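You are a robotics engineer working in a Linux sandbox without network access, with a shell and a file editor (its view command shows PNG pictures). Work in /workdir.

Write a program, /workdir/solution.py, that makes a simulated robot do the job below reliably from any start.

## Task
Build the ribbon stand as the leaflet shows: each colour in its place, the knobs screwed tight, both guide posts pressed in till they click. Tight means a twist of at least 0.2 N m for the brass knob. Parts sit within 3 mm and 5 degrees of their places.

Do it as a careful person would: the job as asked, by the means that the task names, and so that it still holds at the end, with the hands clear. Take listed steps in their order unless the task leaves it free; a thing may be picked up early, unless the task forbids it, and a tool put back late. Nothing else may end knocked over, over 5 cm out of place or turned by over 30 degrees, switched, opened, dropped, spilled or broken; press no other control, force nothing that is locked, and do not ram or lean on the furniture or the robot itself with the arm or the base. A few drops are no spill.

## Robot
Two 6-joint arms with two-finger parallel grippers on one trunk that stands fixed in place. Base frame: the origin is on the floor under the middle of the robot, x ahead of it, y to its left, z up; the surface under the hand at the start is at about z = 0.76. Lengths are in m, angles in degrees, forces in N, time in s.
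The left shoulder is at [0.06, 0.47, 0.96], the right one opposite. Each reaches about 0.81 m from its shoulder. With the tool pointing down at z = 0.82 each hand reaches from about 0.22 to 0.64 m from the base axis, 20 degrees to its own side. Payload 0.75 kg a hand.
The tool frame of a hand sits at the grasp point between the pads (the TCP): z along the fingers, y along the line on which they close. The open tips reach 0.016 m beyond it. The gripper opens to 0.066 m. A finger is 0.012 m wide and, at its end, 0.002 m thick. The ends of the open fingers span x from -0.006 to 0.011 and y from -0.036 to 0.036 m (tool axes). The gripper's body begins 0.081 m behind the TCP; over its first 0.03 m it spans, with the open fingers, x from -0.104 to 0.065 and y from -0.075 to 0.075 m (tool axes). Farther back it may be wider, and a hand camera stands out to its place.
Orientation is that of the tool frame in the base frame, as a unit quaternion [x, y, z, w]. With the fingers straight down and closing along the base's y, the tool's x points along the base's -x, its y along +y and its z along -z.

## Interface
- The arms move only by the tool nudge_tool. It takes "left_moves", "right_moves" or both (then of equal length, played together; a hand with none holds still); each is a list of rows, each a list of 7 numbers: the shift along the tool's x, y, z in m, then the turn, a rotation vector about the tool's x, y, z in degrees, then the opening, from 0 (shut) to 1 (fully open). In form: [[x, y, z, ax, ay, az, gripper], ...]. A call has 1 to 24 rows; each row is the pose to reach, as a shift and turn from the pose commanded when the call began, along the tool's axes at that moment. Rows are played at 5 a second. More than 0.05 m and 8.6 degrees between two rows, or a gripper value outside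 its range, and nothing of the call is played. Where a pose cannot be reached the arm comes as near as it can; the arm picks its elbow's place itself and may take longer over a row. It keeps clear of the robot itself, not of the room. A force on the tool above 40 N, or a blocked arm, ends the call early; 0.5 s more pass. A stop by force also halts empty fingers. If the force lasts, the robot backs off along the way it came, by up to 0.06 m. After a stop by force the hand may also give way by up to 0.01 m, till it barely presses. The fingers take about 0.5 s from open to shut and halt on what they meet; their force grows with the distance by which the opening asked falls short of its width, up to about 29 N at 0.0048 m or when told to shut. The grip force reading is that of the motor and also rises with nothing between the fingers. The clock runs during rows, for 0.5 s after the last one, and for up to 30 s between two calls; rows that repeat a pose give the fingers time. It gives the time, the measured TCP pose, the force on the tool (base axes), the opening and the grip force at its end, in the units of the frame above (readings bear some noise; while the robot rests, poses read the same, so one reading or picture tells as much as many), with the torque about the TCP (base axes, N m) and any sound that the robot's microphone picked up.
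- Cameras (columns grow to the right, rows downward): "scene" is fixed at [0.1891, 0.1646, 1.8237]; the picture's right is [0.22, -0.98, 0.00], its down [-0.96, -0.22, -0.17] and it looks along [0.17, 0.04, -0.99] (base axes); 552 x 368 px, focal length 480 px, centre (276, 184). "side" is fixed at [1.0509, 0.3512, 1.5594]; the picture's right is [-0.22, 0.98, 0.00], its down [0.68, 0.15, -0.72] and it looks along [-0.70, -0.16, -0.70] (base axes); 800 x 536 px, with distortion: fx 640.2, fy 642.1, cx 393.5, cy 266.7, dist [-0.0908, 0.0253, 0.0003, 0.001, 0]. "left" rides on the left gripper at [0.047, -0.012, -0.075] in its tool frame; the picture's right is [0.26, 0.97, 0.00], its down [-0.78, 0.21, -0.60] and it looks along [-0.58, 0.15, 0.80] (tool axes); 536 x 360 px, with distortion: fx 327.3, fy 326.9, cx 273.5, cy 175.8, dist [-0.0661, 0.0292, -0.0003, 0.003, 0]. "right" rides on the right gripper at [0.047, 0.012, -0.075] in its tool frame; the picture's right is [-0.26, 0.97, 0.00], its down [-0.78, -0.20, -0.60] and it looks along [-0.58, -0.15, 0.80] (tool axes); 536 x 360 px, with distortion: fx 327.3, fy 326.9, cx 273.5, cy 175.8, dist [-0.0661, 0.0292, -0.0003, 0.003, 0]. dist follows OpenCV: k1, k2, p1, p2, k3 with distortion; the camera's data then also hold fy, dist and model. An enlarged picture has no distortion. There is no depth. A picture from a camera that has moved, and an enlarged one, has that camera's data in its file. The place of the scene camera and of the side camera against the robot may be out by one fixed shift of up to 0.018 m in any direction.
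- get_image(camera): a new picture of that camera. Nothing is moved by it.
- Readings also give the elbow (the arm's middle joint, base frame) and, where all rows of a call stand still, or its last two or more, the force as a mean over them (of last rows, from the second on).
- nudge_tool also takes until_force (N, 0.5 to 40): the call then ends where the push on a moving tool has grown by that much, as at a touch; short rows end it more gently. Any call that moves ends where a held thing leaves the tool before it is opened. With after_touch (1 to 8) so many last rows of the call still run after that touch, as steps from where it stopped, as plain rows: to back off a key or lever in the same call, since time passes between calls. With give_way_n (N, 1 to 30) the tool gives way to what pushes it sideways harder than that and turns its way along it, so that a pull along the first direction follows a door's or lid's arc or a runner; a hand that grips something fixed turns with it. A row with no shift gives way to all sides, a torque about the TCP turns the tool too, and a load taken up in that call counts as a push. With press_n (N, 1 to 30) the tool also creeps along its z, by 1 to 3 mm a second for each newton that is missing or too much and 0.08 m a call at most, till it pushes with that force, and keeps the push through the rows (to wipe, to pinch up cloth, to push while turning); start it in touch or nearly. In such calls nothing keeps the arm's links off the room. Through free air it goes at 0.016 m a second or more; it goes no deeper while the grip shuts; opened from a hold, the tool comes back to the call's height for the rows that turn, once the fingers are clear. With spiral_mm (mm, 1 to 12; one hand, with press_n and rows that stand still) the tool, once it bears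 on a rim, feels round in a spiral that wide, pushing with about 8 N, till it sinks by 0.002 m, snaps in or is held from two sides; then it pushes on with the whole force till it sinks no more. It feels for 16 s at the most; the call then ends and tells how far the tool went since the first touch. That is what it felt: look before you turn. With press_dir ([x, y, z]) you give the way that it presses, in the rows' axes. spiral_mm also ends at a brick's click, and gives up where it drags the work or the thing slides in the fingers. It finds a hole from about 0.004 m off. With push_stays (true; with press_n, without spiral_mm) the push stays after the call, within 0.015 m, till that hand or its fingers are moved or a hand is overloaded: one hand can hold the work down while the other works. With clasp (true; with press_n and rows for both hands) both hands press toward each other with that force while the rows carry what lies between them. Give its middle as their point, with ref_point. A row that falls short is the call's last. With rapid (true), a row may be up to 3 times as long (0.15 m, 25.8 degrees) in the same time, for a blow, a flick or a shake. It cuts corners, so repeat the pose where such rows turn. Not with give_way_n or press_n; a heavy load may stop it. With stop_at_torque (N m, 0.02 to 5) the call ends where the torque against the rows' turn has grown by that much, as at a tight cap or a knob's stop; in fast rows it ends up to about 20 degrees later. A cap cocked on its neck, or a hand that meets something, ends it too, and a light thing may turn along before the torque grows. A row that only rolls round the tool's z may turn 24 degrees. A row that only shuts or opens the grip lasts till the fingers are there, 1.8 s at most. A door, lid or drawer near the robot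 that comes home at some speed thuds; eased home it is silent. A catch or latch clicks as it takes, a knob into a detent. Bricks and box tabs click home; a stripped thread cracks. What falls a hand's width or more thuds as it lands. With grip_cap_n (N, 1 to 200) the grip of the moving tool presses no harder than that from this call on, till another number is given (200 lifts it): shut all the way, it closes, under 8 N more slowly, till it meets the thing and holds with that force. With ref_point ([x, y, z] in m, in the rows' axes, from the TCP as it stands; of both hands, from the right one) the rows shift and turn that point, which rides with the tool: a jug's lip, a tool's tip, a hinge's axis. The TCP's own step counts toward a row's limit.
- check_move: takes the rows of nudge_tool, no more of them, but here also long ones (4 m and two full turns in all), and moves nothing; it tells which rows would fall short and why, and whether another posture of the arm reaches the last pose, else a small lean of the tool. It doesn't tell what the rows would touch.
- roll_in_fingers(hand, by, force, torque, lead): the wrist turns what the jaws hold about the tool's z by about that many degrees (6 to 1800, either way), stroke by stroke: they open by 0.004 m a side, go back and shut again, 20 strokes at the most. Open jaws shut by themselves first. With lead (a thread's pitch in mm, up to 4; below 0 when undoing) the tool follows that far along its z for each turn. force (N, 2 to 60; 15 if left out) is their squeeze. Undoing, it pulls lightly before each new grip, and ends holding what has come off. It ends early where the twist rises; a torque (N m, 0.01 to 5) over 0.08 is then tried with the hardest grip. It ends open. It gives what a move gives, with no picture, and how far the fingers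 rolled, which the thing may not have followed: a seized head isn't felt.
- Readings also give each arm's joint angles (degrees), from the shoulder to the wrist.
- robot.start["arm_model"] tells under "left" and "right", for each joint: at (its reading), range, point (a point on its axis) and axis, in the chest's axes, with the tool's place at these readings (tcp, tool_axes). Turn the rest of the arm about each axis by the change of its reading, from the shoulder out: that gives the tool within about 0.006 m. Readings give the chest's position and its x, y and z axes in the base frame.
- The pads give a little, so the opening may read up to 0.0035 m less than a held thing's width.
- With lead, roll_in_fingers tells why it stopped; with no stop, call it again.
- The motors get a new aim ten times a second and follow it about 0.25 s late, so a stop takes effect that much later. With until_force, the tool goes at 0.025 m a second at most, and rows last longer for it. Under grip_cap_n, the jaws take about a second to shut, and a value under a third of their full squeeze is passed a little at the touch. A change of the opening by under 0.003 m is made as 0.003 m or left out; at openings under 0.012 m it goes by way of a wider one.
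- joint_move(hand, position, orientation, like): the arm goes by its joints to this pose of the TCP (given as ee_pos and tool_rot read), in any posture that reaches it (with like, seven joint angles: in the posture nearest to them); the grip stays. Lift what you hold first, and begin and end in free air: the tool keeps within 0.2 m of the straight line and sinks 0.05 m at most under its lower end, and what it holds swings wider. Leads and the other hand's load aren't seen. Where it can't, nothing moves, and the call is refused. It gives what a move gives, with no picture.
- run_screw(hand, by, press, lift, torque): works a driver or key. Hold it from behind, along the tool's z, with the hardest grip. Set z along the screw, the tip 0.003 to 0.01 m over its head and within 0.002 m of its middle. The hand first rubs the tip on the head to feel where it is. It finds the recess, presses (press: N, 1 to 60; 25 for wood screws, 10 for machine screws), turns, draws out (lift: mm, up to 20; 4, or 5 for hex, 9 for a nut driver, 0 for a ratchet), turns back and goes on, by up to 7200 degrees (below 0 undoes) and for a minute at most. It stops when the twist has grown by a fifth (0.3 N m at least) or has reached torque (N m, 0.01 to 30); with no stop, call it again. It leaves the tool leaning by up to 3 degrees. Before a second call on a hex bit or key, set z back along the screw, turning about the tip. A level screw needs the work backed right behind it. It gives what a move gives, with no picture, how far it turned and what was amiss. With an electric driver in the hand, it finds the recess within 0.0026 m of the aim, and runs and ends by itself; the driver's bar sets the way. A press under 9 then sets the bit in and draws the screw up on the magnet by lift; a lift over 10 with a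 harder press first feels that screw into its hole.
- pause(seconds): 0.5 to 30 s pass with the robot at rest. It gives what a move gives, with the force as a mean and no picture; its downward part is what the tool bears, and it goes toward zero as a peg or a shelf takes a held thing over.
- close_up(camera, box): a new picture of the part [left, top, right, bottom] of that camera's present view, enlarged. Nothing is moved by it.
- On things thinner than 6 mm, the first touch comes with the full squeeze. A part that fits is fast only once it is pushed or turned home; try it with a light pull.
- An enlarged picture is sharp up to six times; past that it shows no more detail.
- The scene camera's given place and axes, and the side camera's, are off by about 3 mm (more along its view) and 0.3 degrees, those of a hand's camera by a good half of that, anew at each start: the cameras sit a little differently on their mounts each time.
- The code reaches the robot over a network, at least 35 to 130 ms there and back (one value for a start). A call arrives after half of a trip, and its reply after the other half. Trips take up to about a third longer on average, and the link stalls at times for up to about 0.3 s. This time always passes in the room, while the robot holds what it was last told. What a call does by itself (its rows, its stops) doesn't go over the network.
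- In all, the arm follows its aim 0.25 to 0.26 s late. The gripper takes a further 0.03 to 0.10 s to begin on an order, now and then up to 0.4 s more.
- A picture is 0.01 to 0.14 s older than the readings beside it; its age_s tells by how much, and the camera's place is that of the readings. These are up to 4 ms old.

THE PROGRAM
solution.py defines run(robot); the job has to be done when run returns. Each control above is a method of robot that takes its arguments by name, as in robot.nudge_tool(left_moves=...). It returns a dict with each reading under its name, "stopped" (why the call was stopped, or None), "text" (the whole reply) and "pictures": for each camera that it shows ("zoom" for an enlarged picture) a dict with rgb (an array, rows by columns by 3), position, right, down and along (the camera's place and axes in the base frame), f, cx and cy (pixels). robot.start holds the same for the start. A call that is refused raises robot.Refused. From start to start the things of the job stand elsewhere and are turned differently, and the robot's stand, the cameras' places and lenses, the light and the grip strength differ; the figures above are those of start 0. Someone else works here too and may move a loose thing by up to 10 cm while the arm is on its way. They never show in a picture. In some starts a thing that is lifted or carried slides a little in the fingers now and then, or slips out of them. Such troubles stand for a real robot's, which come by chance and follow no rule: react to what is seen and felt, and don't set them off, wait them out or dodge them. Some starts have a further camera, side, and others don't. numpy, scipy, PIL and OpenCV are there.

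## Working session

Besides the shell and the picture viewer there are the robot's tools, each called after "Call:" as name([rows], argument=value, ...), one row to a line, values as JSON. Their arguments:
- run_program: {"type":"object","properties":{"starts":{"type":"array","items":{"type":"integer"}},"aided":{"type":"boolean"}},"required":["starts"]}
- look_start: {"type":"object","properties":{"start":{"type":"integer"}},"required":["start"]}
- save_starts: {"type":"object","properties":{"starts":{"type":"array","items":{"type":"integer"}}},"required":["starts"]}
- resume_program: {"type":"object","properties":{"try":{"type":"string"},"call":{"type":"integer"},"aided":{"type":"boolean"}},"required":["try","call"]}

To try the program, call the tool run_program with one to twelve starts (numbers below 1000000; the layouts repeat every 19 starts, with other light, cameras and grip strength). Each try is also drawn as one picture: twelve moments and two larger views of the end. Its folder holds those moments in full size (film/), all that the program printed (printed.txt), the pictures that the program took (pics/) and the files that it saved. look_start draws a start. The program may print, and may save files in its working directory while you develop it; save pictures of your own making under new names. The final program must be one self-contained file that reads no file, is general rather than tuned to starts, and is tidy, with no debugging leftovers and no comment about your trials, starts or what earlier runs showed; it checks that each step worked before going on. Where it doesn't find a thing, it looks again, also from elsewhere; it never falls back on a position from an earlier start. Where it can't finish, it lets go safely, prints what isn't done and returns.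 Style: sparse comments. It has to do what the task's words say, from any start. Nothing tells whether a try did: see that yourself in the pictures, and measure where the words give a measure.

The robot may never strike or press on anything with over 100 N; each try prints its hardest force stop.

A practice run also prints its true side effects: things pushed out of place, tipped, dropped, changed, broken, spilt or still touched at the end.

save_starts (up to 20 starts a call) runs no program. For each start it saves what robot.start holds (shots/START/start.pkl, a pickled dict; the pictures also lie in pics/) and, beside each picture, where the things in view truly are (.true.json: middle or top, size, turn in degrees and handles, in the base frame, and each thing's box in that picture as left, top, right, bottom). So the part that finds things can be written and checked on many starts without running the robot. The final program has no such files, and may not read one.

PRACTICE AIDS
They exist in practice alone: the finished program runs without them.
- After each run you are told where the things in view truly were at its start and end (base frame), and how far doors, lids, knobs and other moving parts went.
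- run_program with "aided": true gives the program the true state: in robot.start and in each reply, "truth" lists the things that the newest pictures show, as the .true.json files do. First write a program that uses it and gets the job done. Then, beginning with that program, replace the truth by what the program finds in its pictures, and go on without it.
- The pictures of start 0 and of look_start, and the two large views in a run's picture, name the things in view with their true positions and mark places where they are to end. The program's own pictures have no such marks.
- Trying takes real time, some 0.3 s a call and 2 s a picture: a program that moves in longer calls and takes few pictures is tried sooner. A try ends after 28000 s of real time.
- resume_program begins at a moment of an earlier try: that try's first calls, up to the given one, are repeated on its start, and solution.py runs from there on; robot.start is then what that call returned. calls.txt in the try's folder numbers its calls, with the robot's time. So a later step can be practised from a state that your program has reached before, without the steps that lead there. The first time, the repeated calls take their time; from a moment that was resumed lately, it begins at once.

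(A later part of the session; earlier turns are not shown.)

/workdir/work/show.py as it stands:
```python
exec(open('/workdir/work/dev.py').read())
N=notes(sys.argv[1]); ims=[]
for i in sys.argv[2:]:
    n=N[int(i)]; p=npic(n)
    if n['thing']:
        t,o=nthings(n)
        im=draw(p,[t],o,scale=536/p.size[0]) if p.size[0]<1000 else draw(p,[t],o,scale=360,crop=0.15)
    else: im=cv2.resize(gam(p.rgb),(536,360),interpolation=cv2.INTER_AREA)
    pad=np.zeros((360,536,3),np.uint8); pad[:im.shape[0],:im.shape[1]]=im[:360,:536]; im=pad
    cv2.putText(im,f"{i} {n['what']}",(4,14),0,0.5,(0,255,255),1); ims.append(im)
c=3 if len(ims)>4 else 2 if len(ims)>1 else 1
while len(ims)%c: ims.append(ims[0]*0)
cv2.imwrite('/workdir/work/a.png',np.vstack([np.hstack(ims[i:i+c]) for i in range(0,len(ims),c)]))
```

Call:
run_program(starts=[2033,2034,2035,2036,2037,2038,2039,2040,2041,2042,2043,2044])

```text
start 2033: the program ran to its end; ended at 1870 s after 1136 calls; force stops 0; side effects: none; picture: runs/054_start2033/film.png
truly, at the start (base frame, m): ribbon stand base middle [0.463, 0.147, 0.808], turned -10.0 degrees; spacer ring middle [0.454, 0.573, 0.773], turned -92.0 degrees; wide red reel middle [0.378, 0.485, 0.782], turned -92.0 degrees; narrow white reel middle [0.527, -0.033, 0.776], turned 90.0 degrees; spacer ring middle [0.375, 0.558, 0.773], turned -1.0 degrees; wide yellow reel middle [0.376, 0.395, 0.782], turned -92.0 degrees; narrow purple reel middle [0.348, -0.069, 0.776], turned -81.0 degrees; spacer ring middle [0.438, 0.346, 0.773], turned 91.0 degrees; wide green reel middle [0.37, 0.622, 0.782], turned 78.0 degrees; narrow blue reel middle [0.438, -0.026, 0.776], turned -14.0 degrees; top bar middle [0.508, 0.481, 0.781],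 turned -92.0 degrees; brass knob middle [0.361, -0.146, 0.778], turned -81.0 degrees; brass knob middle [0.403, -0.123, 0.778], turned 26.0 degrees; brass knob middle [0.493, -0.16, 0.778], turned 132.0 degrees; guide post middle [0.448, -0.124, 0.776], turned 0.0 degrees; guide post middle [0.333, -0.198, 0.774], turned -171.0 degrees
truly, at the end (base frame, m): ribbon stand base middle [0.437, 0.159, 0.808], turned -9.0 degrees; spacer ring middle [0.52, 0.164, 0.787], turned -152.0 degrees; wide red reel middle [0.359, 0.19, 0.807], turned -151.0 degrees; narrow white reel middle [0.359, 0.189, 0.83], turned 105.0 degrees; spacer ring middle [0.359, 0.19, 0.787], turned -80.0 degrees; wide yellow reel middle [0.439, 0.177, 0.807], turned -46.0 degrees; narrow purple reel middle [0.439, 0.177, 0.83], turned -34.0 degrees; spacer ring middle [0.44, 0.177, 0.787], turned 140.0 degrees; wide green reel middle [0.521, 0.164, 0.807], turned -12.0 degrees; narrow blue reel middle [0.521, 0.163, 0.83], turned 31.0 degrees; top bar middle [0.44, 0.177, 0.845], turned 171.0 degrees; brass knob middle [0.44, 0.177, 0.86], turned -74.0 degrees; brass knob middle [0.359, 0.19, 0.86], turned 58.0 degrees; brass knob middle [0.521, 0.164, 0.86], turned 167.0 degrees; guide post middle [0.39, 0.126, 0.8], turned 132.0 degrees; guide post middle [0.471, 0.113, 0.8], turned -25.0 degrees
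The ribbon stand is built.

start 2034: the program ran to its end; ended at 1884 s after 1149 calls; force stops 0; side effects: none; picture: runs/054_start2034/film.png
truly, at the start (base frame, m): ribbon stand base middle [0.512, 0.196, 0.808], turned 42.0 degrees; spacer ring middle [0.464, 0.595, 0.773], turned -159.0 degrees; wide red reel middle [0.391, 0.574, 0.782], turned -19.0 degrees; narrow white reel middle [0.553, -0.009, 0.776], turned -30.0 degrees; spacer ring middle [0.535, 0.67, 0.772], turned -13.0 degrees; wide yellow reel middle [0.411, 0.475, 0.782], turned 140.0 degrees; narrow purple reel middle [0.391, 0.013, 0.776], turned 79.0 degrees; spacer ring middle [0.392, 0.383, 0.772], turned 40.0 degrees; wide green reel middle [0.448, 0.721, 0.774], turned 138.0 degrees; narrow blue reel middle [0.588, -0.138, 0.776], turned -73.0 degrees; top bar middle [0.557, 0.524, 0.781], turned -89.0 degrees; brass knob middle [0.494, -0.18, 0.77], turned 20.0 degrees; brass knob middle [0.469, -0.053, 0.778], turned 137.0 degrees; brass knob middle [0.422, -0.168, 0.778], turned -127.0 degrees; guide post middle [0.397, -0.077, 0.775], turned -147.0 degrees; guide post middle [0.43, -0.115, 0.776], turned -177.0 degrees
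truly, at the end (base frame, m): ribbon stand base middle [0.499, 0.216, 0.808], turned 40.0 degrees; spacer ring middle [0.487, 0.23, 0.787], turned -175.0 degrees; wide red reel middle [0.425, 0.178, 0.807], turned 29.0 degrees; narrow white reel middle [0.425, 0.177, 0.83], turned 60.0 degrees; spacer ring middle [0.55, 0.282, 0.787], turned -68.0 degrees; wide yellow reel middle [0.488, 0.23, 0.807], turned -150.0 degrees; narrow purple reel middle [0.487, 0.23, 0.83], turned 150.0 degrees; spacer ring middle [0.425, 0.178, 0.787], turned 32.0 degrees; wide green reel middle [0.55, 0.283, 0.807], turned -131.0 degrees; narrow blue reel middle [0.55, 0.282, 0.83], turned 91.0 degrees; top bar middle [0.487, 0.231, 0.845], turned -140.0 degrees; brass knob middle [0.551, 0.282, 0.86], turned 105.0 degrees; brass knob middle [0.425, 0.178, 0.86], turned -164.0 degrees; brass knob middle [0.488, 0.23, 0.86], turned -119.0 degrees; guide post middle [0.493, 0.159, 0.8], turned 23.0 degrees; guide post middle [0.556, 0.212, 0.8], turned -13.0 degrees
The ribbon stand is built.

start 2035: the program ran to its end; ended at 1604 s after 976 calls; force stops 0; side effects: none; picture: runs/054_start2035/film.png
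truly, at the start (base frame, m): ribbon stand base middle [0.405, 0.278, 0.808], turned 172.0 degrees; spacer ring middle [0.395, 0.618, 0.773], turned 71.0 degrees; wide red reel middle [0.318, 0.608, 0.782], turned -90.0 degrees; narrow white reel middle [0.507, 0.086, 0.776], turned 35.0 degrees; spacer ring middle [0.39, 0.8, 0.765], turned 166.0 degrees; wide yellow reel middle [0.271, 0.741, 0.781], turned -125.0 degrees; narrow purple reel middle [0.341, -0.076, 0.775], turned -144.0 degrees; spacer ring middle [0.401, 0.476, 0.773], turned 47.0 degrees; wide green reel middle [0.362, 0.687, 0.782], turned -90.0 degrees; narrow blue reel middle [0.4, 0.094, 0.776], turned -90.0 degrees; top bar middle [0.448, 0.608, 0.781], turned -90.0 degrees; brass knob middle [0.286, 0.038, 0.778], turned 148.0 degrees; brass knob middle [0.317, 0.111, 0.778], turned 28.0 degrees; brass knob middle [0.339, 0.058, 0.778], turned -135.0 degrees; guide post middle [0.435, -0.01, 0.776], turned 66.0 degrees; guide post middle [0.473, -0.117, 0.768], turned 97.0 degrees
truly, at the end (base frame, m): ribbon stand base middle [0.404, 0.279, 0.808], turned 172.0 degrees; spacer ring middle [0.402, 0.261, 0.787], turned -2.0 degrees; wide red reel middle [0.482, 0.251, 0.807], turned -89.0 degrees; narrow white reel middle [0.483, 0.251, 0.83], turned 51.0 degrees; spacer ring middle [0.32, 0.271, 0.787], turned 125.0 degrees; wide yellow reel middle [0.401, 0.26, 0.807], turned -134.0 degrees; narrow purple reel middle [0.402, 0.261, 0.83], turned -80.0 degrees; spacer ring middle [0.482, 0.25, 0.787], turned 17.0 degrees; wide green reel middle [0.319, 0.271, 0.807], turned -119.0 degrees; narrow blue reel middle [0.32, 0.271, 0.83], turned -44.0 degrees; top bar middle [0.402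, 0.262, 0.845], turned 172.0 degrees; brass knob middle [0.401, 0.261, 0.86], turned -138.0 degrees; brass knob middle [0.483, 0.25, 0.86], turned 122.0 degrees; brass knob middle [0.32, 0.272, 0.86], turned -57.0 degrees; guide post middle [0.45, 0.313, 0.8], turned -58.0 degrees; guide post middle [0.368, 0.324, 0.8], turned 102.0 degrees
Trying again, as the spacer ring is not where it was seen
The ribbon stand is built.

start 2036: the program ran to its end; ended at 1874 s after 1119 calls; force stops 0; side effects: none; picture: runs/054_start2036/film.png
truly, at the start (base frame, m): ribbon stand base middle [0.397, 0.167, 0.808], turned 153.0 degrees; spacer ring middle [0.352, 0.656, 0.765], turned -57.0 degrees; wide red reel middle [0.305, 0.442, 0.782], turned 11.0 degrees; narrow white reel middle [0.483, -0.091, 0.776], turned -80.0 degrees; spacer ring middle [0.396, 0.443, 0.773], turned -67.0 degrees; wide yellow reel middle [0.289, 0.336, 0.782], turned 102.0 degrees; narrow purple reel middle [0.287, -0.057, 0.776], turned 100.0 degrees; spacer ring middle [0.379, 0.327, 0.771], turned 68.0 degrees; wide green reel middle [0.362, 0.556, 0.782], turned -98.0 degrees; narrow blue reel middle [0.393, -0.064, 0.776], turned -78.0 degrees; top bar middle [0.444, 0.475, 0.781], turned -90.0 degrees; brass knob middle [0.479, -0.018, 0.778], turned -51.0 degrees; brass knob middle [0.418, -0.221, 0.778], turned 54.0 degrees; brass knob middle [0.334, -0.214, 0.778], turned -149.0 degrees; guide post middle [0.362, -0.122, 0.776], turned -172.0 degrees; guide post middle [0.47, -0.153, 0.776], turned -140.0 degrees
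truly, at the end (base frame, m): ribbon stand base middle [0.394, 0.169, 0.808], turned 154.0 degrees; spacer ring middle [0.387, 0.153, 0.787], turned -133.0 degrees; wide red reel middle [0.46, 0.117, 0.807], turned -34.0 degrees; narrow white reel middle [0.459, 0.117, 0.83], turned -168.0 degrees; spacer ring middle [0.46, 0.117, 0.787], turned -128.0 degrees; wide yellow reel middle [0.387, 0.153, 0.807], turned 88.0 degrees; narrow purple reel middle [0.386, 0.153, 0.83], turned 100.0 degrees; spacer ring middle [0.312, 0.19, 0.787], turned -51.0 degrees; wide green reel middle [0.312, 0.19, 0.807], turned -171.0 degrees; narrow blue reel middle [0.312, 0.19, 0.83], turned -47.0 degrees; top bar middle [0.386, 0.154, 0.845], turned -27.0 degrees; brass knob middle [0.459, 0.117, 0.86], turned -33.0 degrees; brass knob middle [0.312, 0.19, 0.86], turned 54.0 degrees; brass knob middle [0.386, 0.153, 0.86], turned -65.0 degrees; guide post middle [0.448, 0.187, 0.8], turned -54.0 degrees; guide post middle [0.375, 0.223, 0.8], turned -48.0 degrees
The ribbon stand is built.

start 2037: the program ran to its end; ended at 1868 s after 1076 calls; force stops 0; side effects: none; picture: runs/054_start2037/film.png
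truly, at the start (base frame, m): ribbon stand base middle [0.404, 0.23, 0.808], turned -33.0 degrees; spacer ring middle [0.335, 0.616, 0.773], turned -126.0 degrees; wide red reel middle [0.305, 0.706, 0.774], turned -28.0 degrees; narrow white reel middle [0.48, -0.006, 0.776], turned -90.0 degrees; spacer ring middle [0.358, 0.542, 0.773], turned -73.0 degrees; wide yellow reel middle [0.304, 0.461, 0.782], turned 31.0 degrees; narrow purple reel middle [0.296, 0.021, 0.776], turned 158.0 degrees; spacer ring middle [0.379, 0.485, 0.773], turned -85.0 degrees; wide green reel middle [0.391, 0.725, 0.774], turned 92.0 degrees; narrow blue reel middle [0.4, -0.006, 0.776], turned -90.0 degrees; top bar middle [0.444, 0.525, 0.781], turned -90.0 degrees; brass knob middle [0.29, -0.079, 0.778], turned -66.0 degrees; brass knob middle [0.407, -0.118, 0.778], turned -113.0 degrees; brass knob middle [0.484, -0.139, 0.778], turned -13.0 degrees; guide post middle [0.392, -0.163, 0.775], turned -21.0 degrees; guide post middle [0.27, -0.145, 0.771], turned -106.0 degrees
truly, at the end (base frame, m): ribbon stand base middle [0.398, 0.233, 0.808], turned -33.0 degrees; spacer ring middle [0.408, 0.249, 0.787], turned -141.0 degrees; wide red reel middle [0.339, 0.294, 0.807], turned -148.0 degrees; narrow white reel middle [0.339, 0.293, 0.83], turned -45.0 degrees; spacer ring middle [0.339, 0.293, 0.787], turned -142.0 degrees; wide yellow reel middle [0.408, 0.249, 0.807], turned 15.0 degrees; narrow purple reel middle [0.408, 0.249, 0.83], turned 174.0 degrees; spacer ring middle [0.478, 0.204, 0.787], turned -99.0 degrees; wide green reel middle [0.477, 0.205, 0.807], turned -12.0 degrees; narrow blue reel middle [0.477, 0.205, 0.83], turned -179.0 degrees; top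 bar middle [0.407, 0.249, 0.845], turned 147.0 degrees; brass knob middle [0.339, 0.293, 0.86], turned -41.0 degrees; brass knob middle [0.408, 0.248, 0.86], turned -22.0 degrees; brass knob middle [0.477, 0.204, 0.86], turned 37.0 degrees; guide post middle [0.411, 0.178, 0.8], turned -60.0 degrees; guide post middle [0.342, 0.222, 0.8], turned 94.0 degrees
The ribbon stand is built.

start 2038: the program ran to its end; ended at 2229 s after 1279 calls; force stops 0; side effects: none; picture: runs/054_start2038/film.png
truly, at the start (base frame, m): ribbon stand base middle [0.451, 0.204, 0.808], turned -21.0 degrees; spacer ring middle [0.47, 0.706, 0.765], turned -79.0 degrees; wide red reel middle [0.335, 0.486, 0.782], turned -137.0 degrees; narrow white reel middle [0.532, -0.006, 0.776], turned -98.0 degrees; spacer ring middle [0.434, 0.494, 0.773], turned -16.0 degrees; wide yellow reel middle [0.331, 0.378, 0.781], turned 36.0 degrees; narrow purple reel middle [0.36, 0.038, 0.776], turned 147.0 degrees; spacer ring middle [0.472, 0.377, 0.771], turned -115.0 degrees; wide green reel middle [0.354, 0.634, 0.782], turned 51.0 degrees; narrow blue reel middle [0.453, 0.005, 0.776], turned -98.0 degrees; top bar middle [0.494, 0.525, 0.781], turned -90.0 degrees; brass knob middle [0.432, -0.143, 0.778], turned -156.0 degrees; brass knob middle [0.344, -0.116, 0.778], turned -42.0 degrees; brass knob middle [0.522, -0.142, 0.778], turned -158.0 degrees; guide post middle [0.389, -0.122, 0.797], turned -98.0 degrees; guide post middle [0.368, -0.058, 0.776], turned -8.0 degrees
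truly, at the end (base frame, m): ribbon stand base middle [0.449, 0.204, 0.808], turned -21.0 degrees; spacer ring middle [0.532, 0.192, 0.787], turned -138.0 degrees; wide red reel middle [0.379, 0.251, 0.807], turned -150.0 degrees; narrow white reel middle [0.38, 0.251, 0.83], turned -82.0 degrees; spacer ring middle [0.379, 0.251, 0.787], turned 56.0 degrees; wide yellow reel middle [0.455, 0.222, 0.807], turned 118.0 degrees; narrow purple reel middle [0.455, 0.221, 0.83], turned -177.0 degrees; spacer ring middle [0.456, 0.221, 0.787], turned 143.0 degrees; wide green reel middle [0.532, 0.192, 0.807], turned -39.0 degrees; narrow blue reel middle [0.532, 0.192, 0.83], turned -69.0 degrees; top bar middle [0.455, 0.222, 0.845], turned 159.0 degrees; brass knob middle [0.456, 0.221, 0.86], turned 47.0 degrees; brass knob middle [0.379, 0.251, 0.86], turned -150.0 degrees; brass knob middle [0.532, 0.191, 0.86], turned -146.0 degrees; guide post middle [0.473, 0.152, 0.8], turned 164.0 degrees; guide post middle [0.397, 0.182, 0.8], turned 121.0 degrees
Trying again, as the spacer ring is not where it was seen
Trying again, as the left arm fell short: stopped in row 4 (left hand): the held thing left the tool; the commanded pose is now the measured one
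The ribbon stand is built.

start 2039: the program ran to its end; ended at 1895 s after 1099 calls; force stops 0; side effects: none; picture: runs/054_start2039/film.png
truly, at the start (base frame, m): ribbon stand base middle [0.474, 0.204, 0.808], turned -86.0 degrees; spacer ring middle [0.342, 0.696, 0.765], turned -18.0 degrees; wide red reel middle [0.308, 0.562, 0.782], turned -102.0 degrees; narrow white reel middle [0.297, -0.113, 0.776], turned 80.0 degrees; spacer ring middle [0.37, 0.488, 0.773], turned -41.0 degrees; wide yellow reel middle [0.293, 0.399, 0.782], turned -169.0 degrees; narrow purple reel middle [0.408, 0.005, 0.776], turned 175.0 degrees; spacer ring middle [0.446, 0.375, 0.77], turned 59.0 degrees; wide green reel middle [0.45, 0.719, 0.774], turned 1.0 degrees; narrow blue reel middle [0.52, -0.013, 0.775], turned -134.0 degrees; top bar middle [0.444, 0.525, 0.781], turned -90.0 degrees; brass knob middle [0.408, -0.138, 0.778], turned 87.0 degrees; brass knob middle [0.463, -0.179, 0.77], turned -60.0 degrees; brass knob middle [0.349, -0.021, 0.778], turned 83.0 degrees; guide post middle [0.398, -0.062, 0.776], turned 71.0 degrees; guide post middle [0.424, -0.093, 0.776], turned 80.0 degrees
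truly, at the end (base frame, m): ribbon stand base middle [0.471, 0.207, 0.808], turned -86.0 degrees; spacer ring middle [0.489, 0.209, 0.787], turned -124.0 degrees; wide red reel middle [0.483, 0.29, 0.807], turned -166.0 degrees; narrow white reel middle [0.483, 0.29, 0.83], turned 48.0 degrees; spacer ring middle [0.484, 0.291, 0.787], turned 156.0 degrees; wide yellow reel middle [0.489, 0.208, 0.807], turned 68.0 degrees; narrow purple reel middle [0.489, 0.209, 0.83], turned 39.0 degrees; spacer ring middle [0.494, 0.126, 0.787], turned 71.0 degrees; wide green reel middle [0.494, 0.126, 0.807], turned -106.0 degrees; narrow blue reel middle [0.494, 0.126, 0.83], turned 118.0 degrees; top bar middle [0.489, 0.209, 0.845], turned 94.0 degrees; brass knob middle [0.489, 0.208, 0.86], turned 162.0 degrees; brass knob middle [0.494, 0.127, 0.86], turned -48.0 degrees; brass knob middle [0.483, 0.29, 0.86], turned 56.0 degrees; guide post middle [0.428, 0.246, 0.8], turned 62.0 degrees; guide post middle [0.433, 0.164, 0.8], turned 62.0 degrees
The ribbon stand is built.

start 2040: the program ran to its end; ended at 2054 s after 1199 calls; force stops 0; side effects: none; picture: runs/054_start2040/film.png
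truly, at the start (base frame, m): ribbon stand base middle [0.379, 0.075, 0.808], turned -178.0 degrees; spacer ring middle [0.291, 0.669, 0.765], turned -179.0 degrees; wide red reel middle [0.314, 0.475, 0.782], turned -90.0 degrees; narrow white reel middle [0.495, -0.063, 0.776], turned -28.0 degrees; spacer ring middle [0.388, 0.475, 0.773], turned -90.0 degrees; wide yellow reel middle [0.308, 0.327, 0.781], turned 75.0 degrees; narrow purple reel middle [0.31, -0.061, 0.776], turned -89.0 degrees; spacer ring middle [0.47, 0.326, 0.77], turned 84.0 degrees; wide green reel middle [0.437, 0.675, 0.774], turned 85.0 degrees; narrow blue reel middle [0.39, -0.06, 0.776], turned -89.0 degrees; top bar middle [0.444, 0.475, 0.781], turned -90.0 degrees; brass knob middle [0.311, -0.139, 0.778], turned -89.0 degrees; brass knob middle [0.393, -0.209, 0.778], turned -14.0 degrees; brass knob middle [0.295, -0.218, 0.778], turned -110.0 degrees; guide post middle [0.376, -0.143, 0.776], turned -16.0 degrees; guide post middle [0.426, -0.129, 0.776], turned -75.0 degrees
truly, at the end (base frame, m): ribbon stand base middle [0.38, 0.087, 0.808], turned -177.0 degrees; spacer ring middle [0.464, 0.072, 0.787], turned -42.0 degrees; wide red reel middle [0.463, 0.072, 0.807], turned 173.0 degrees; narrow white reel middle [0.464, 0.072, 0.83], turned 19.0 degrees; spacer ring middle [0.381, 0.069, 0.787], turned 171.0 degrees; wide yellow reel middle [0.381, 0.069, 0.807], turned 1.0 degrees; narrow purple reel middle [0.382, 0.069, 0.83], turned 46.0 degrees; spacer ring middle [0.3, 0.065, 0.787], turned -8.0 degrees; wide green reel middle [0.3, 0.065, 0.807], turned -20.0 degrees; narrow blue reel middle [0.3, 0.065, 0.83], turned -77.0 degrees; top bar middle [0.382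, 0.07, 0.845], turned -177.0 degrees; brass knob middle [0.463, 0.073, 0.86], turned -32.0 degrees; brass knob middle [0.299, 0.065, 0.86], turned 98.0 degrees; brass knob middle [0.381, 0.069, 0.86], turned 25.0 degrees; guide post middle [0.42, 0.129, 0.8], turned -177.0 degrees; guide post middle [0.338, 0.125, 0.8], turned 170.0 degrees
Trying again, as the left hand missed the guide post's cap
The ribbon stand is built.

start 2041: the program ran to its end; ended at 1749 s after 1037 calls; force stops 0; side effects: none; picture: runs/054_start2041/film.png
truly, at the start (base frame, m): ribbon stand base middle [0.412, 0.252, 0.808], turned 170.0 degrees; spacer ring middle [0.406, 0.608, 0.773], turned -150.0 degrees; wide red reel middle [0.432, 0.757, 0.774], turned -133.0 degrees; narrow white reel middle [0.497, 0.074, 0.776], turned -147.0 degrees; spacer ring middle [0.36, 0.552, 0.773], turned -32.0 degrees; wide yellow reel middle [0.32, 0.445, 0.782], turned 153.0 degrees; narrow purple reel middle [0.29, 0.075, 0.776], turned -101.0 degrees; spacer ring middle [0.401, 0.447, 0.773], turned -147.0 degrees; wide green reel middle [0.329, 0.683, 0.782], turned 66.0 degrees; narrow blue reel middle [0.377, -0.023, 0.776], turned -105.0 degrees; top bar middle [0.465, 0.546, 0.781], turned -96.0 degrees; brass knob middle [0.286, -0.129, 0.77], turned 85.0 degrees; brass knob middle [0.363, -0.087, 0.778], turned 20.0 degrees; brass knob middle [0.446, -0.003, 0.778], turned 108.0 degrees; guide post middle [0.258, -0.031, 0.773], turned -158.0 degrees; guide post middle [0.316, -0.047, 0.776], turned 49.0 degrees
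truly, at the end (base frame, m): ribbon stand base middle [0.409, 0.252, 0.808], turned 171.0 degrees; spacer ring middle [0.326, 0.247, 0.787], turned 123.0 degrees; wide red reel middle [0.488, 0.222, 0.807], turned 124.0 degrees; narrow white reel middle [0.488, 0.222, 0.83], turned -116.0 degrees; spacer ring middle [0.488, 0.222, 0.787], turned -135.0 degrees; wide yellow reel middle [0.407, 0.234, 0.807], turned -161.0 degrees; narrow purple reel middle [0.407, 0.234, 0.83], turned 10.0 degrees; spacer ring middle [0.407, 0.234, 0.787], turned 142.0 degrees; wide green reel middle [0.326, 0.247, 0.807], turned -52.0 degrees; narrow blue reel middle [0.326, 0.247, 0.83], turned 167.0 degrees; top bar middle [0.407, 0.235, 0.845], turned 171.0 degrees; brass knob middle [0.326, 0.247, 0.86], turned 178.0 degrees; brass knob middle [0.407, 0.234, 0.86], turned 90.0 degrees; brass knob middle [0.488, 0.221, 0.86], turned 135.0 degrees; guide post middle [0.456, 0.285, 0.8], turned -23.0 degrees; guide post middle [0.375, 0.298, 0.8], turned -60.0 degrees
The ribbon stand is built.

start 2042: the program ran to its end; ended at 2325 s after 1332 calls; force stops 0; side effects: none; picture: runs/054_start2042/film.png
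truly, at the start (base frame, m): ribbon stand base middle [0.464, 0.152, 0.808], turned 30.0 degrees; spacer ring middle [0.438, 0.565, 0.773], turned -90.0 degrees; wide red reel middle [0.488, 0.64, 0.779], turned -44.0 degrees; narrow white reel middle [0.513, -0.056, 0.776], turned -112.0 degrees; spacer ring middle [0.373, 0.674, 0.765], turned 86.0 degrees; wide yellow reel middle [0.392, 0.331, 0.782], turned -44.0 degrees; narrow purple reel middle [0.342, -0.057, 0.775], turned -109.0 degrees; spacer ring middle [0.447, 0.412, 0.773], turned -5.0 degrees; wide green reel middle [0.375, 0.522, 0.782], turned 88.0 degrees; narrow blue reel middle [0.428, -0.064, 0.776], turned -10.0 degrees; top bar middle [0.494, 0.475, 0.781], turned -90.0 degrees; brass knob middle [0.373, -0.168, 0.778], turned 62.0 degrees; brass knob middle [0.477, -0.181, 0.778], turned 45.0 degrees; brass knob middle [0.533, -0.195, 0.778], turned 5.0 degrees; guide post middle [0.342, -0.26, 0.768], turned 79.0 degrees; guide post middle [0.331, -0.124, 0.771], turned -152.0 degrees
truly, at the end (base frame, m): ribbon stand base middle [0.46, 0.149, 0.808], turned 30.0 degrees; spacer ring middle [0.451, 0.164, 0.787], turned -105.0 degrees; wide red reel middle [0.38, 0.123, 0.807], turned -103.0 degrees; narrow white reel middle [0.381, 0.123, 0.83], turned 160.0 degrees; spacer ring middle [0.381, 0.123, 0.787], turned 45.0 degrees; wide yellow reel middle [0.451, 0.165, 0.807], turned 73.0 degrees; narrow purple reel middle [0.451, 0.165, 0.83], turned -74.0 degrees; spacer ring middle [0.522, 0.206, 0.787], turned 55.0 degrees; wide green reel middle [0.522, 0.205, 0.807], turned 135.0 degrees; narrow blue reel middle [0.522, 0.205, 0.83], turned 80.0 degrees; top bar middle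 [0.451, 0.165, 0.845], turned -149.0 degrees; brass knob middle [0.38, 0.123, 0.86], turned 116.0 degrees; brass knob middle [0.451, 0.164, 0.86], turned -142.0 degrees; brass knob middle [0.522, 0.206, 0.86], turned 84.0 degrees; guide post middle [0.516, 0.135, 0.8], turned 153.0 degrees; guide post middle [0.445, 0.094, 0.8], turned -169.0 degrees
Trying again, as the spacer ring is not where it was seen
Trying again, as the left arm fell short: stopped in row 17 (left hand): the held thing left the tool; the commanded pose is now the measured one
The ribbon stand is built.

start 2043: the program ran to its end; ended at 1977 s after 1172 calls; force stops 0; side effects: none; picture: runs/054_start2043/film.png
truly, at the start (base frame, m): ribbon stand base middle [0.41, 0.215, 0.808], turned 22.0 degrees; spacer ring middle [0.446, 0.701, 0.765], turned -77.0 degrees; wide red reel middle [0.339, 0.506, 0.782], turned -154.0 degrees; narrow white reel middle [0.49, 0.017, 0.776], turned -57.0 degrees; spacer ring middle [0.339, 0.687, 0.765], turned -102.0 degrees; wide yellow reel middle [0.3, 0.411, 0.782], turned 176.0 degrees; narrow purple reel middle [0.294, 0.022, 0.776], turned 149.0 degrees; spacer ring middle [0.389, 0.411, 0.773], turned -66.0 degrees; wide green reel middle [0.303, 0.577, 0.782], turned -82.0 degrees; narrow blue reel middle [0.399, -0.045, 0.776], turned 91.0 degrees; top bar middle [0.445, 0.506, 0.781], turned -82.0 degrees; brass knob middle [0.408, -0.132, 0.778], turned -88.0 degrees; brass knob middle [0.29, -0.114, 0.778], turned -175.0 degrees; brass knob middle [0.481, -0.05, 0.778], turned -179.0 degrees; guide post middle [0.446, -0.108, 0.776], turned 170.0 degrees; guide post middle [0.316, -0.16, 0.775], turned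 -107.0 degrees
truly, at the end (base frame, m): ribbon stand base middle [0.405, 0.226, 0.808], turned 19.0 degrees; spacer ring middle [0.478, 0.269, 0.787], turned -108.0 degrees; wide red reel middle [0.323, 0.216, 0.807], turned -172.0 degrees; narrow white reel middle [0.323, 0.216, 0.83], turned -4.0 degrees; spacer ring middle [0.4, 0.242, 0.787], turned -177.0 degrees; wide yellow reel middle [0.4, 0.242, 0.807], turned -122.0 degrees; narrow purple reel middle [0.4, 0.242, 0.83], turned -137.0 degrees; spacer ring middle [0.323, 0.217, 0.787], turned -102.0 degrees; wide green reel middle [0.478, 0.268, 0.807], turned -115.0 degrees; narrow blue reel middle [0.478, 0.268, 0.83], turned -2.0 degrees; top bar middle [0.399, 0.243, 0.845], turned -162.0 degrees; brass knob middle [0.477, 0.269, 0.86], turned 74.0 degrees; brass knob middle [0.322, 0.217, 0.86], turned -66.0 degrees; brass knob middle [0.4, 0.243, 0.86], turned 86.0 degrees; guide post middle [0.457, 0.201, 0.8], turned 10.0 degrees; guide post middle [0.379, 0.175, 0.8], turned 149.0 degrees
Trying again, as the left arm was stopped: stopped in row 1 (left hand): the held thing left the tool; the commanded pose is now the measured one
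The ribbon stand is built.

start 2044: the program ran to its end; ended at 1906 s after 1082 calls; force stops 0; side effects: none; picture: runs/054_start2044/film.png
truly, at the start (base frame, m): ribbon stand base middle [0.401, 0.195, 0.808], turned -138.0 degrees; spacer ring middle [0.389, 0.596, 0.773], turned 81.0 degrees; wide red reel middle [0.311, 0.62, 0.782], turned 6.0 degrees; narrow white reel middle [0.387, -0.178, 0.774], turned -61.0 degrees; spacer ring middle [0.475, 0.688, 0.771], turned 85.0 degrees; wide yellow reel middle [0.377, 0.46, 0.782], turned 22.0 degrees; narrow purple reel middle [0.279, 0.005, 0.775], turned -22.0 degrees; spacer ring middle [0.468, 0.376, 0.765], turned -12.0 degrees; wide green reel middle [0.317, 0.699, 0.779], turned -14.0 degrees; narrow blue reel middle [0.451, 0.011, 0.776], turned 31.0 degrees; top bar middle [0.453, 0.547, 0.781], turned -87.0 degrees; brass knob middle [0.298, -0.067, 0.778], turned 158.0 degrees; brass knob middle [0.365, -0.065, 0.778], turned 118.0 degrees; brass knob middle [0.48, -0.084, 0.778], turned -90.0 degrees; guide post middle [0.461, -0.142, 0.776], turned 75.0 degrees; guide post middle [0.31, -0.163, 0.774], turned -111.0 degrees
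truly, at the end (base frame, m): ribbon stand base middle [0.4, 0.198, 0.808], turned -138.0 degrees; spacer ring middle [0.473, 0.238, 0.787], turned 96.0 degrees; wide red reel middle [0.473, 0.238, 0.807], turned -26.0 degrees; narrow white reel middle [0.473, 0.239, 0.83], turned 120.0 degrees; spacer ring middle [0.351, 0.129, 0.787], turned 111.0 degrees; wide yellow reel middle [0.411, 0.184, 0.807], turned 36.0 degrees; narrow purple reel middle [0.412, 0.184, 0.83], turned 32.0 degrees; spacer ring middle [0.412, 0.184, 0.787], turned 93.0 degrees; wide green reel middle [0.351, 0.13, 0.807], turned -59.0 degrees; narrow blue reel middle [0.35, 0.129, 0.83], turned 121.0 degrees; top bar middle [0.411, 0.184, 0.845], turned -138.0 degrees; brass knob middle [0.473, 0.239, 0.86], turned -99.0 degrees; brass knob middle [0.412, 0.184, 0.86], turned -22.0 degrees; brass knob middle [0.351, 0.13, 0.86], turned 20.0 degrees; guide post middle [0.343, 0.2, 0.8], turned 164.0 degrees; guide post middle [0.404, 0.255, 0.8], turned 180.0 degrees
The ribbon stand is built.
```

```bash
cd /workdir && for s in 2038 2040 2042 2043; do echo "== $s"; grep -n -B9 -A2 "TROUBLE" runs/054_start$s/log.txt | cut -c1-190 | grep -v "SNAP" | tail -28; done; echo; grep -c "moved base" runs/054_start*/log.txt; grep -h "HEARD" runs/054_start*/log.txt | grep -i -v "click\|snap\|torque" | cut -c1-200 | head -30
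```

```text
== 2038
81-  #28 fit base 0.66 [-0.3 -0.2  0.2] [-0.2 -0.  -0.1] 
82-  #29 fit spacer ring 0.58 [0.1 0.7 0.1] [ 0.2 -0.6 -0. ] 
83-  seat [-0.13  0.66  0.09] 0.6
84-STEP spacer ring False
86-  plan 0 1.3
87-  #30 fit base 0.66 [-0.4 -0.1  0.9] [0.1 0.3 0.3] 
88-  #31 fit spacer ring 0.73 [ 0.6 -0.3  0.6] [-0.9  0.1 -0. ] 
89-  #32 fit spacer ring 0.11 [-0.2  0.9 -0.2] [-0.1  0.  -0. ] 
90:TROUBLE the spacer ring is not where it was seen
91-  #33 survey
92-  #34 fit base 0.62 [ 0.4  0.7 -0.8] [-0.  -0.1 -0.3] 
--
318-  #129 fit guide post 0.75 [-0.1 -0.4 -0. ] [ 0.   0.  -0.2] 
319-  #130 fit knob 0.73 [-0.5  0.2  0.1] [0.4 0.7 0.6] 
320-    settled 0 [-0.89  0.28] above -0.0 askew 0.29
321-    settled 0 [0.76 0.05] above 4.5 askew -0.37
322-    sunk 1 above -0.8 beyond -0.13 [-0.1  1.9  2. ]
323-  gripped 0.0264 27.3 [1.16 0.41 0.87]
324-  #131 held knob 0.71 [-0.5 -0.1  2. ] [-0.   1.   0.8] G [-1.7 -0.2 21.1] [-0.    0.01 -1.  ] w 26.4
326-  HEARD 571 948.7 ['stopped in row 4 (left hand): the held thing left the tool; the commanded pose is now the measured one'] {}
327:TROUBLE the left arm fell short: stopped in row 4 (left hand): the held thing left the tool; the commanded pose is now the measured one
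328-  #132 survey
329-  #133 fit base 0.73 [ 0.2  0.1 -0.7] [-0.  -0.  -0.2] 
== 2040
618-  gripped 0.0106 33.0 [ 0.37 -0.14  0.31]
619-    slid 0.66835517889971 0.7803329954864181
620-  #183 held guide post 0.78 [-2.8 -0.2  2.8] [ 0.  -9.2 -0.6] G [-23.8   0.6   7.5] [ 0.99 -0.03  0.16] w 10.6
621-  #184 held guide post 0.78 [-0.2 -0.1 -0. ] [ 0.  -0.1 -0.2] G [-23.9   0.6   7.4] [ 0.99 -0.03  0.16] w 10.6
622-  #185 offered post 0.48 [ 0.9 -2.   1.1] [-0.3  0.3 -0.3] 
623-  #186 offered post 0.45 [-0.6 -0.8  0.4] [ 0.1  0.2 -0.1] 
624-    settled 3 [0.64 0.34] above 5.5 askew 0.30
625-    sunk 1 above -1.0 beyond -0.09 [-3.7  7.2 -0.2]
626-  gripped 0.0 [ 0.82 -0.11  0.54]
627:TROUBLE the left hand missed the guide post's cap
628-    sunk 3 above 0.7 beyond 0.51 [-5.2 -9.6  8.6]
629-  #187 survey
== 2042
31-  #8 examined guide post 0.57 [0.56 0.58 0.57] [ 347. -255.  767.] 0.43 [0. 0. 0.] [0. 0. 0.] 
32-    peg 8.3 -6.5
33-  #9 examined guide post 0.64 [0.63 0.63 0.65] [ 346. -255.  768.] 0.43 [0. 0. 0.] [0. 0. 0.] 
34-STEP spacer ring False
36-  plan 0 1.3
37-  #10 fit base 0.65 [-0.7 -0.2  0.4] [ 0.   0.2 -0.2] 
38-  #11 fit spacer ring 0.75 [ 0.1 -0.2  0.5] [ 0.7 -0.3 -0. ] 
39-  #12 fit spacer ring 0.06 [0.  0.4 0. ] [-0.1 -0.1 -0. ] 
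40:TROUBLE the spacer ring is not where it was seen
41-  #13 survey
42-  #14 fit base 0.74 [0.4 0.2 0.4] [-0.1 -0.   0.1] 
--
321-  #132 fit knob 0.75 [-0.2  0.4  0.2] [0.5 0.9 0.1] 
322-    settled 0 [ 0.46 -0.97] above -0.0 askew 0.08
323-    settled 1 [-0.37 -0.55] above 5.5 askew 0.28
324-    sunk 1 above -0.5 beyond -0.22 [-8.7 14.5  1.5]
325-  gripped 0.0263 29.0 [-1.6   0.24 -0.33]
326-    slid 0.6722557715118299 0.7461369856273954
327-  #133 held knob 0.75 [-0.7  0.   2. ] [-0.   3.9  0.1] G [ 1.2  0.  22.3] [-0.05  0.   -1.  ] w 26.3
329-  HEARD 575 920.0 ['stopped in row 17 (left hand): the held thing left the tool; the commanded pose is now the measured one'] {}
330:TROUBLE the left arm fell short: stopped in row 17 (left hand): the held thing left the tool; the commanded pose is now the measured one
331-  #134 survey
332-  #135 fit base 0.75 [ 0.4 -0.1 -0.4] [ 0.1 -0.  -0.1] 
== 2043
379-    push [ 5.5 -5.7  7.1] [328.51 197.78 867.1 ] 
380-    push [ 2.  -1.7  7. ] [328.49 197.77 867.09] 
381-    push [ 3.1 -2.4 12.7] [328.49 197.77 867.  ] 
382-    tighten j6 -157.6 lag 2.42 twist 0.09 w 24.0 [ 0.  -1.4  9.7]
383-    tighten j6 -155.0 lag 2.84 twist 0.25 w 23.7 [ 0.7 -2.7 10.7]
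384-    tighten j6 -151.3 lag 2.12 twist 0.03 w 23.0 [-2.2 -1.4  7.1]
385-    tighten j6 -148.3 lag 2.07 twist 0.03 w 22.1 [-1.9 -2.6  7.7]
386-    tighten j6 -145.2 lag 1.95 twist 0.07 w 21.4 [  4.  -10.   11.5]
387-  HEARD 634 1027.8 ['stopped in row 1 (left hand): the held thing left the tool; the commanded pose is now the measured one'] {}
388:TROUBLE the left arm was stopped: stopped in row 1 (left hand): the held thing left the tool; the commanded pose is now the measured one
389-  #125 survey
390-  #126 fit base 0.23 [-5.3  3.2 -0.2] [ 0.   0.  -1.9] 

runs/054_start2033/log.txt:0
runs/054_start2034/log.txt:1
runs/054_start2035/log.txt:0
runs/054_start2036/log.txt:1
runs/054_start2037/log.txt:1
runs/054_start2038/log.txt:1
runs/054_start2039/log.txt:0
runs/054_start2040/log.txt:0
runs/054_start2041/log.txt:1
runs/054_start2042/log.txt:1
runs/054_start2043/log.txt:1
runs/054_start2044/log.txt:1
  HEARD 571 948.7 ['stopped in row 4 (left hand): the held thing left the tool; the commanded pose is now the measured one'] {}
  HEARD 575 920.0 ['stopped in row 17 (left hand): the held thing left the tool; the commanded pose is now the measured one'] {}
  HEARD 634 1027.8 ['stopped in row 1 (left hand): the held thing left the tool; the commanded pose is now the measured one'] {}
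```

```bash
cd /workdir && for d in runs/054_start*; do echo -n "$(basename $d): "; awk '/^STEP/{s=$2; if(s=="knob"||s=="guide")printf " |%s", s} /entered/{if(s=="knob"||s=="guide")printf " %s", $2}' $d/log.txt; echo; done
```

```text
054_start2033:  |knob -1.2 |knob -1.8 |knob -2.7 |guide -9.4 |guide -9.8
054_start2034:  |knob -1.4 |knob -1.3 |knob -0.8 |guide -9.0 |guide -8.2
054_start2035:  |knob -1.2 |knob -0.9 |knob -0.1 |guide -8.3 |guide -8.1
054_start2036:  |knob -0.1 |knob -0.3 |knob -0.4 |guide -10.2 |guide -8.5
054_start2037:  |knob -1.2 |knob -0.0 |knob -1.6 |guide -9.5 |guide -9.5
054_start2038:  |knob |knob -1.0 |knob -1.3 |knob -1.5 |guide -10.6 |guide -8.0
054_start2039:  |knob -1.9 |knob -1.0 |knob -1.3 |guide -9.8 |guide -8.4
054_start2040:  |knob -0.5 |knob 2.5 0.7 |knob -0.0 |guide -10.2 |guide |guide -7.3
054_start2041:  |knob -1.8 |knob -2.1 |knob -0.1 |guide -8.7 |guide -8.2
054_start2042:  |knob |knob -1.3 |knob -1.2 |knob -1.4 |guide -10.0 |guide -9.5
054_start2043:  |knob -2.2 |knob |knob -2.0 |knob -2.1 |guide -10.9 |guide -10.1
054_start2044:  |knob -3.1 |knob -2.7 |knob -2.6 |guide -10.1 |guide -9.7
```

```bash
cd /workdir && sed -n 345,450p runs/054_start2043/log.txt | cut -c1-170 | grep -v "push \[" ; python work/show.py 054_start2040 183 184 185 186
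```

```text
    settled 2 [-1.14  0.12] above -0.0 askew 0.38
    stroke twist 0.13 w 26.2 [-2.3  1.2  3. ]
    tips above bar 6.6
    regrip [-2.51  2.17  2.22] tilt 1.5
    settled 3 [ 0.4  -0.81] above 0.3 askew 0.52
  HEARD 596 988.6 ['stopped in row 21 (left hand): the torque grew by the amount asked; the commanded pose is now the measured one'] {}
    tighten j6 91.2 lag 2.86 twist 0.33 w 26.2 [ 0.  -0.6 11.4]
    tighten j6 94.2 lag 2.87 twist 0.37 w 26.2 [-0.1 -0.1  8.8]
    tighten j6 96.9 lag 3.13 twist 0.35 w 26.2 [-1.8  0.6  8.5]
    tighten j6 100.0 lag 3.06 twist 0.35 w 26.2 [-0.7  1.1  8.3]
    tighten j6 103.0 lag 3.02 twist 0.36 w 26.2 [-1.6  2.2  9.8]
    tighten j6 106.6 lag 2.48 twist 0.32 w 26.2 [ 2.7 -1.1  9. ]
    tighten j6 109.7 lag 2.40 twist 0.24 w 26.2 [ 1.9 -1.8  8.6]
    tighten j6 112.9 lag 2.17 twist 0.25 w 26.2 [ 4.4 -3.9  9.5]
    tighten j6 115.6 lag 2.42 twist 0.36 w 26.2 [ 0.9 -0.9  4.8]
    tighten j6 118.1 lag 2.94 twist 0.37 w 26.2 [ 5.  -3.7  9.9]
    stroke twist 0.37 w 26.2 [ 5.  -3.7  9.9]
    tips above bar 5.0
  #123 fit base 0.50 [1.2 0.4 0.3] [0.1 0.1 2.7] 
  #124 fit base 0.49 [0.4 0.8 0.7] [1.  0.2 1.1] 
    regrip [ -1.68   2.57 -36.79] tilt 0.4
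    settled 1 [-0.65  0.31] above 11.2 askew 0.62
    sunk 1 above -1.1 beyond -0.23 [-4.9  6.8 -0.9]
    regrip [-0.33  1.17  1.15] tilt 1.3
    settled 1 [-0.09  0.9 ] above 0.2 askew 0.01
  HEARD 625 1019.5 ['stopped in row 3 (left hand): the torque grew by the amount asked; the commanded pose is now the measured one'] {}
    tighten j6 -157.6 lag 2.42 twist 0.09 w 24.0 [ 0.  -1.4  9.7]
    tighten j6 -155.0 lag 2.84 twist 0.25 w 23.7 [ 0.7 -2.7 10.7]
    tighten j6 -151.3 lag 2.12 twist 0.03 w 23.0 [-2.2 -1.4  7.1]
    tighten j6 -148.3 lag 2.07 twist 0.03 w 22.1 [-1.9 -2.6  7.7]
    tighten j6 -145.2 lag 1.95 twist 0.07 w 21.4 [  4.  -10.   11.5]
  HEARD 634 1027.8 ['stopped in row 1 (left hand): the held thing left the tool; the commanded pose is now the measured one'] {}
TROUBLE the left arm was stopped: stopped in row 1 (left hand): the held thing left the tool; the commanded pose is now the measured one
  #125 survey
  #126 fit base 0.23 [-5.3  3.2 -0.2] [ 0.   0.  -1.9] 
  found base 0.42 [406.33 224.84 807.22]
STEP knob True
  SNAP 659 step 1044.3 cpu 86
  #127 fit base 0.50 [0.1 0.3 0.8] [-0.1  0.1  0.1] 
  #128 examined knob 0.60 [0.56 0.64 0.56] [322. 217. 862.] 0.52 [0. 0. 0.] [0. 0. 0.] 
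  #129 base with part 0.51 [-0.1 -0.2 -0.1] [ 0.3  0.  -0.1] 
  seat [-0.46  0.65  0.78] 3.1
    regrip [  3.17  -0.34 -24.03] tilt 0.2
    settled 0 [0.04 1.47] above 4.3 askew -0.20
    sunk 1 above -0.0 beyond -0.01 [-2.   2.7  2.1]
    regrip [-0.01  1.92  0.02] tilt 0.5
    settled 2 [ 0.17 -0.67] above 0.2 askew -0.19
  HEARD 679 1085.3 ['stopped in row 3 (left hand): the torque grew by the amount asked; the commanded pose is now the measured one'] {}
    tighten j6 -56.2 lag 3.42 twist 0.34 w 26.2 [ 2.8 -2.4 11.1]
    tighten j6 -53.4 lag 3.58 twist 0.40 w 26.2 [ 1.1 -0.5  7.9]
    tighten j6 -49.6 lag 2.82 twist 0.32 w 26.2 [ 1.6 -2.   7.7]
    tighten j6 -46.2 lag 2.43 twist 0.27 w 26.2 [ 0.2 -1.9  6.6]
    tighten j6 -42.8 lag 2.03 twist 0.20 w 26.2 [ 3.8 -5.5 12.3]
    tighten j6 -40.4 lag 2.59 twist 0.27 w 26.2 [-1.  -1.1  5.5]
    tighten j6 -37.1 lag 2.36 twist 0.24 w 26.2 [ 1.7 -3.1  7.3]
    tighten j6 -34.1 lag 2.34 twist 0.17 w 26.2 [ 6.  -7.2 12. ]
    tighten j6 -31.8 lag 2.97 twist 0.36 w 26.2 [ 1.4 -1.6  7.5]
    tighten j6 -29.3 lag 3.49 twist 0.42 w 25.9 [-3.1  2.3  5.5]
    stroke twist 0.42 w 25.9 [-3.1  2.3  5.5]
    tips above bar 7.9
  #130 fit base 0.63 [-0.4  0.1  0.2] [ 0.  -0.  -0.1] 
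  #131 fit base 0.63 [-0.6  0.1  0.4] [ 0.  -0.  -0.1] 
  #132 fit knob 0.68 [-0.1 -0.1 -0.4] [  0.   -0.2 -12.6] 
  seat [-0.08 -0.05 -0.43] 0.2
STEP knob False
  SNAP 700 step 1107.1 cpu 88
  found guide post [('0.38', [445.0, -107.0, 776.0], '0.01'), ('0.22', [422.0, -107.0, 797.0], '0.96'), ('0.21', [428.0, -105.0, 778.0], '-0.07'), ('0.16', [451.0, -111.0
    peg 11.5 -1.9
  #133 examined guide post 0.59 [0.59 0.57 0.61] [ 445. -107.  777.] 0.38 [0. 0. 0.] [0. 0. 0.] 
    peg 11.7 -2.1
  #134 examined guide post 0.59 [0.59 0.57 0.61] [ 445. -107.  778.] 0.38 [0. 0. 0.] [0. 0. 0.] 
    peg -0.0 -5.2
  #135 examined guide post 0.35 [0.35 0.31 0.38] [ 429. -108.  794.] 0.35 [0. 0. 0.] [0. 0. 0.] 
    peg -3.7 9.4
  #136 examined guide post 0.53 [0.52 0.5  0.56] [ 445. -107.  777.] 0.38 [0. 0. 0.] [0. 0. 0.] 
    peg 5.8 -0.0
  #137 examined guide post 0.33 [0.36 0.44 0.26] [ 444. -112.  791.] 0.36 [0. 0. 0.] [0. 0. 0.] 
  found guide post [('0.39', [314.0, -161.0, 773.0], '0.06'), ('0.28', [321.0, -144.0, 771.0], '0.14'), ('0.23', [308.0, -175.0, 786.0], '-0.99'), ('0.14', [313.0, -152.0
    peg 14.3 -8.0
  #138 examined guide post 0.63 [0.62 0.66 0.61] [ 314. -161.  774.] 0.40 [0. 0. 0.] [0. 0. 0.] 
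    peg 14.2 -7.9
  #139 examined guide post 0.63 [0.61 0.66 0.6 ] [ 314. -161.  774.] 0.40 [0. 0. 0.] [0. 0. 0.] 
    peg -7.6 13.7
  #140 examined guide post 0.51 [0.48 0.57 0.45] [ 314. -161.  773.] 0.40 [0. 0. 0.] [0. 0. 0.] 
    peg -3.9 -0.0
  #141 examined guide post 0.31 [0.35 0.25 0.4 ] [ 309. -172.  769.] 0.33 [0. 0. 0.] [0. 0. 0.] 
  plan None inf
  relay right 15 1.4 [320.    -0.   766.63] [0. 0. 1.]
  #142 fit knob 0.67 [ 0.3 -2.5 -0.5] [ 0.8 -1.8 -6.4] 
```

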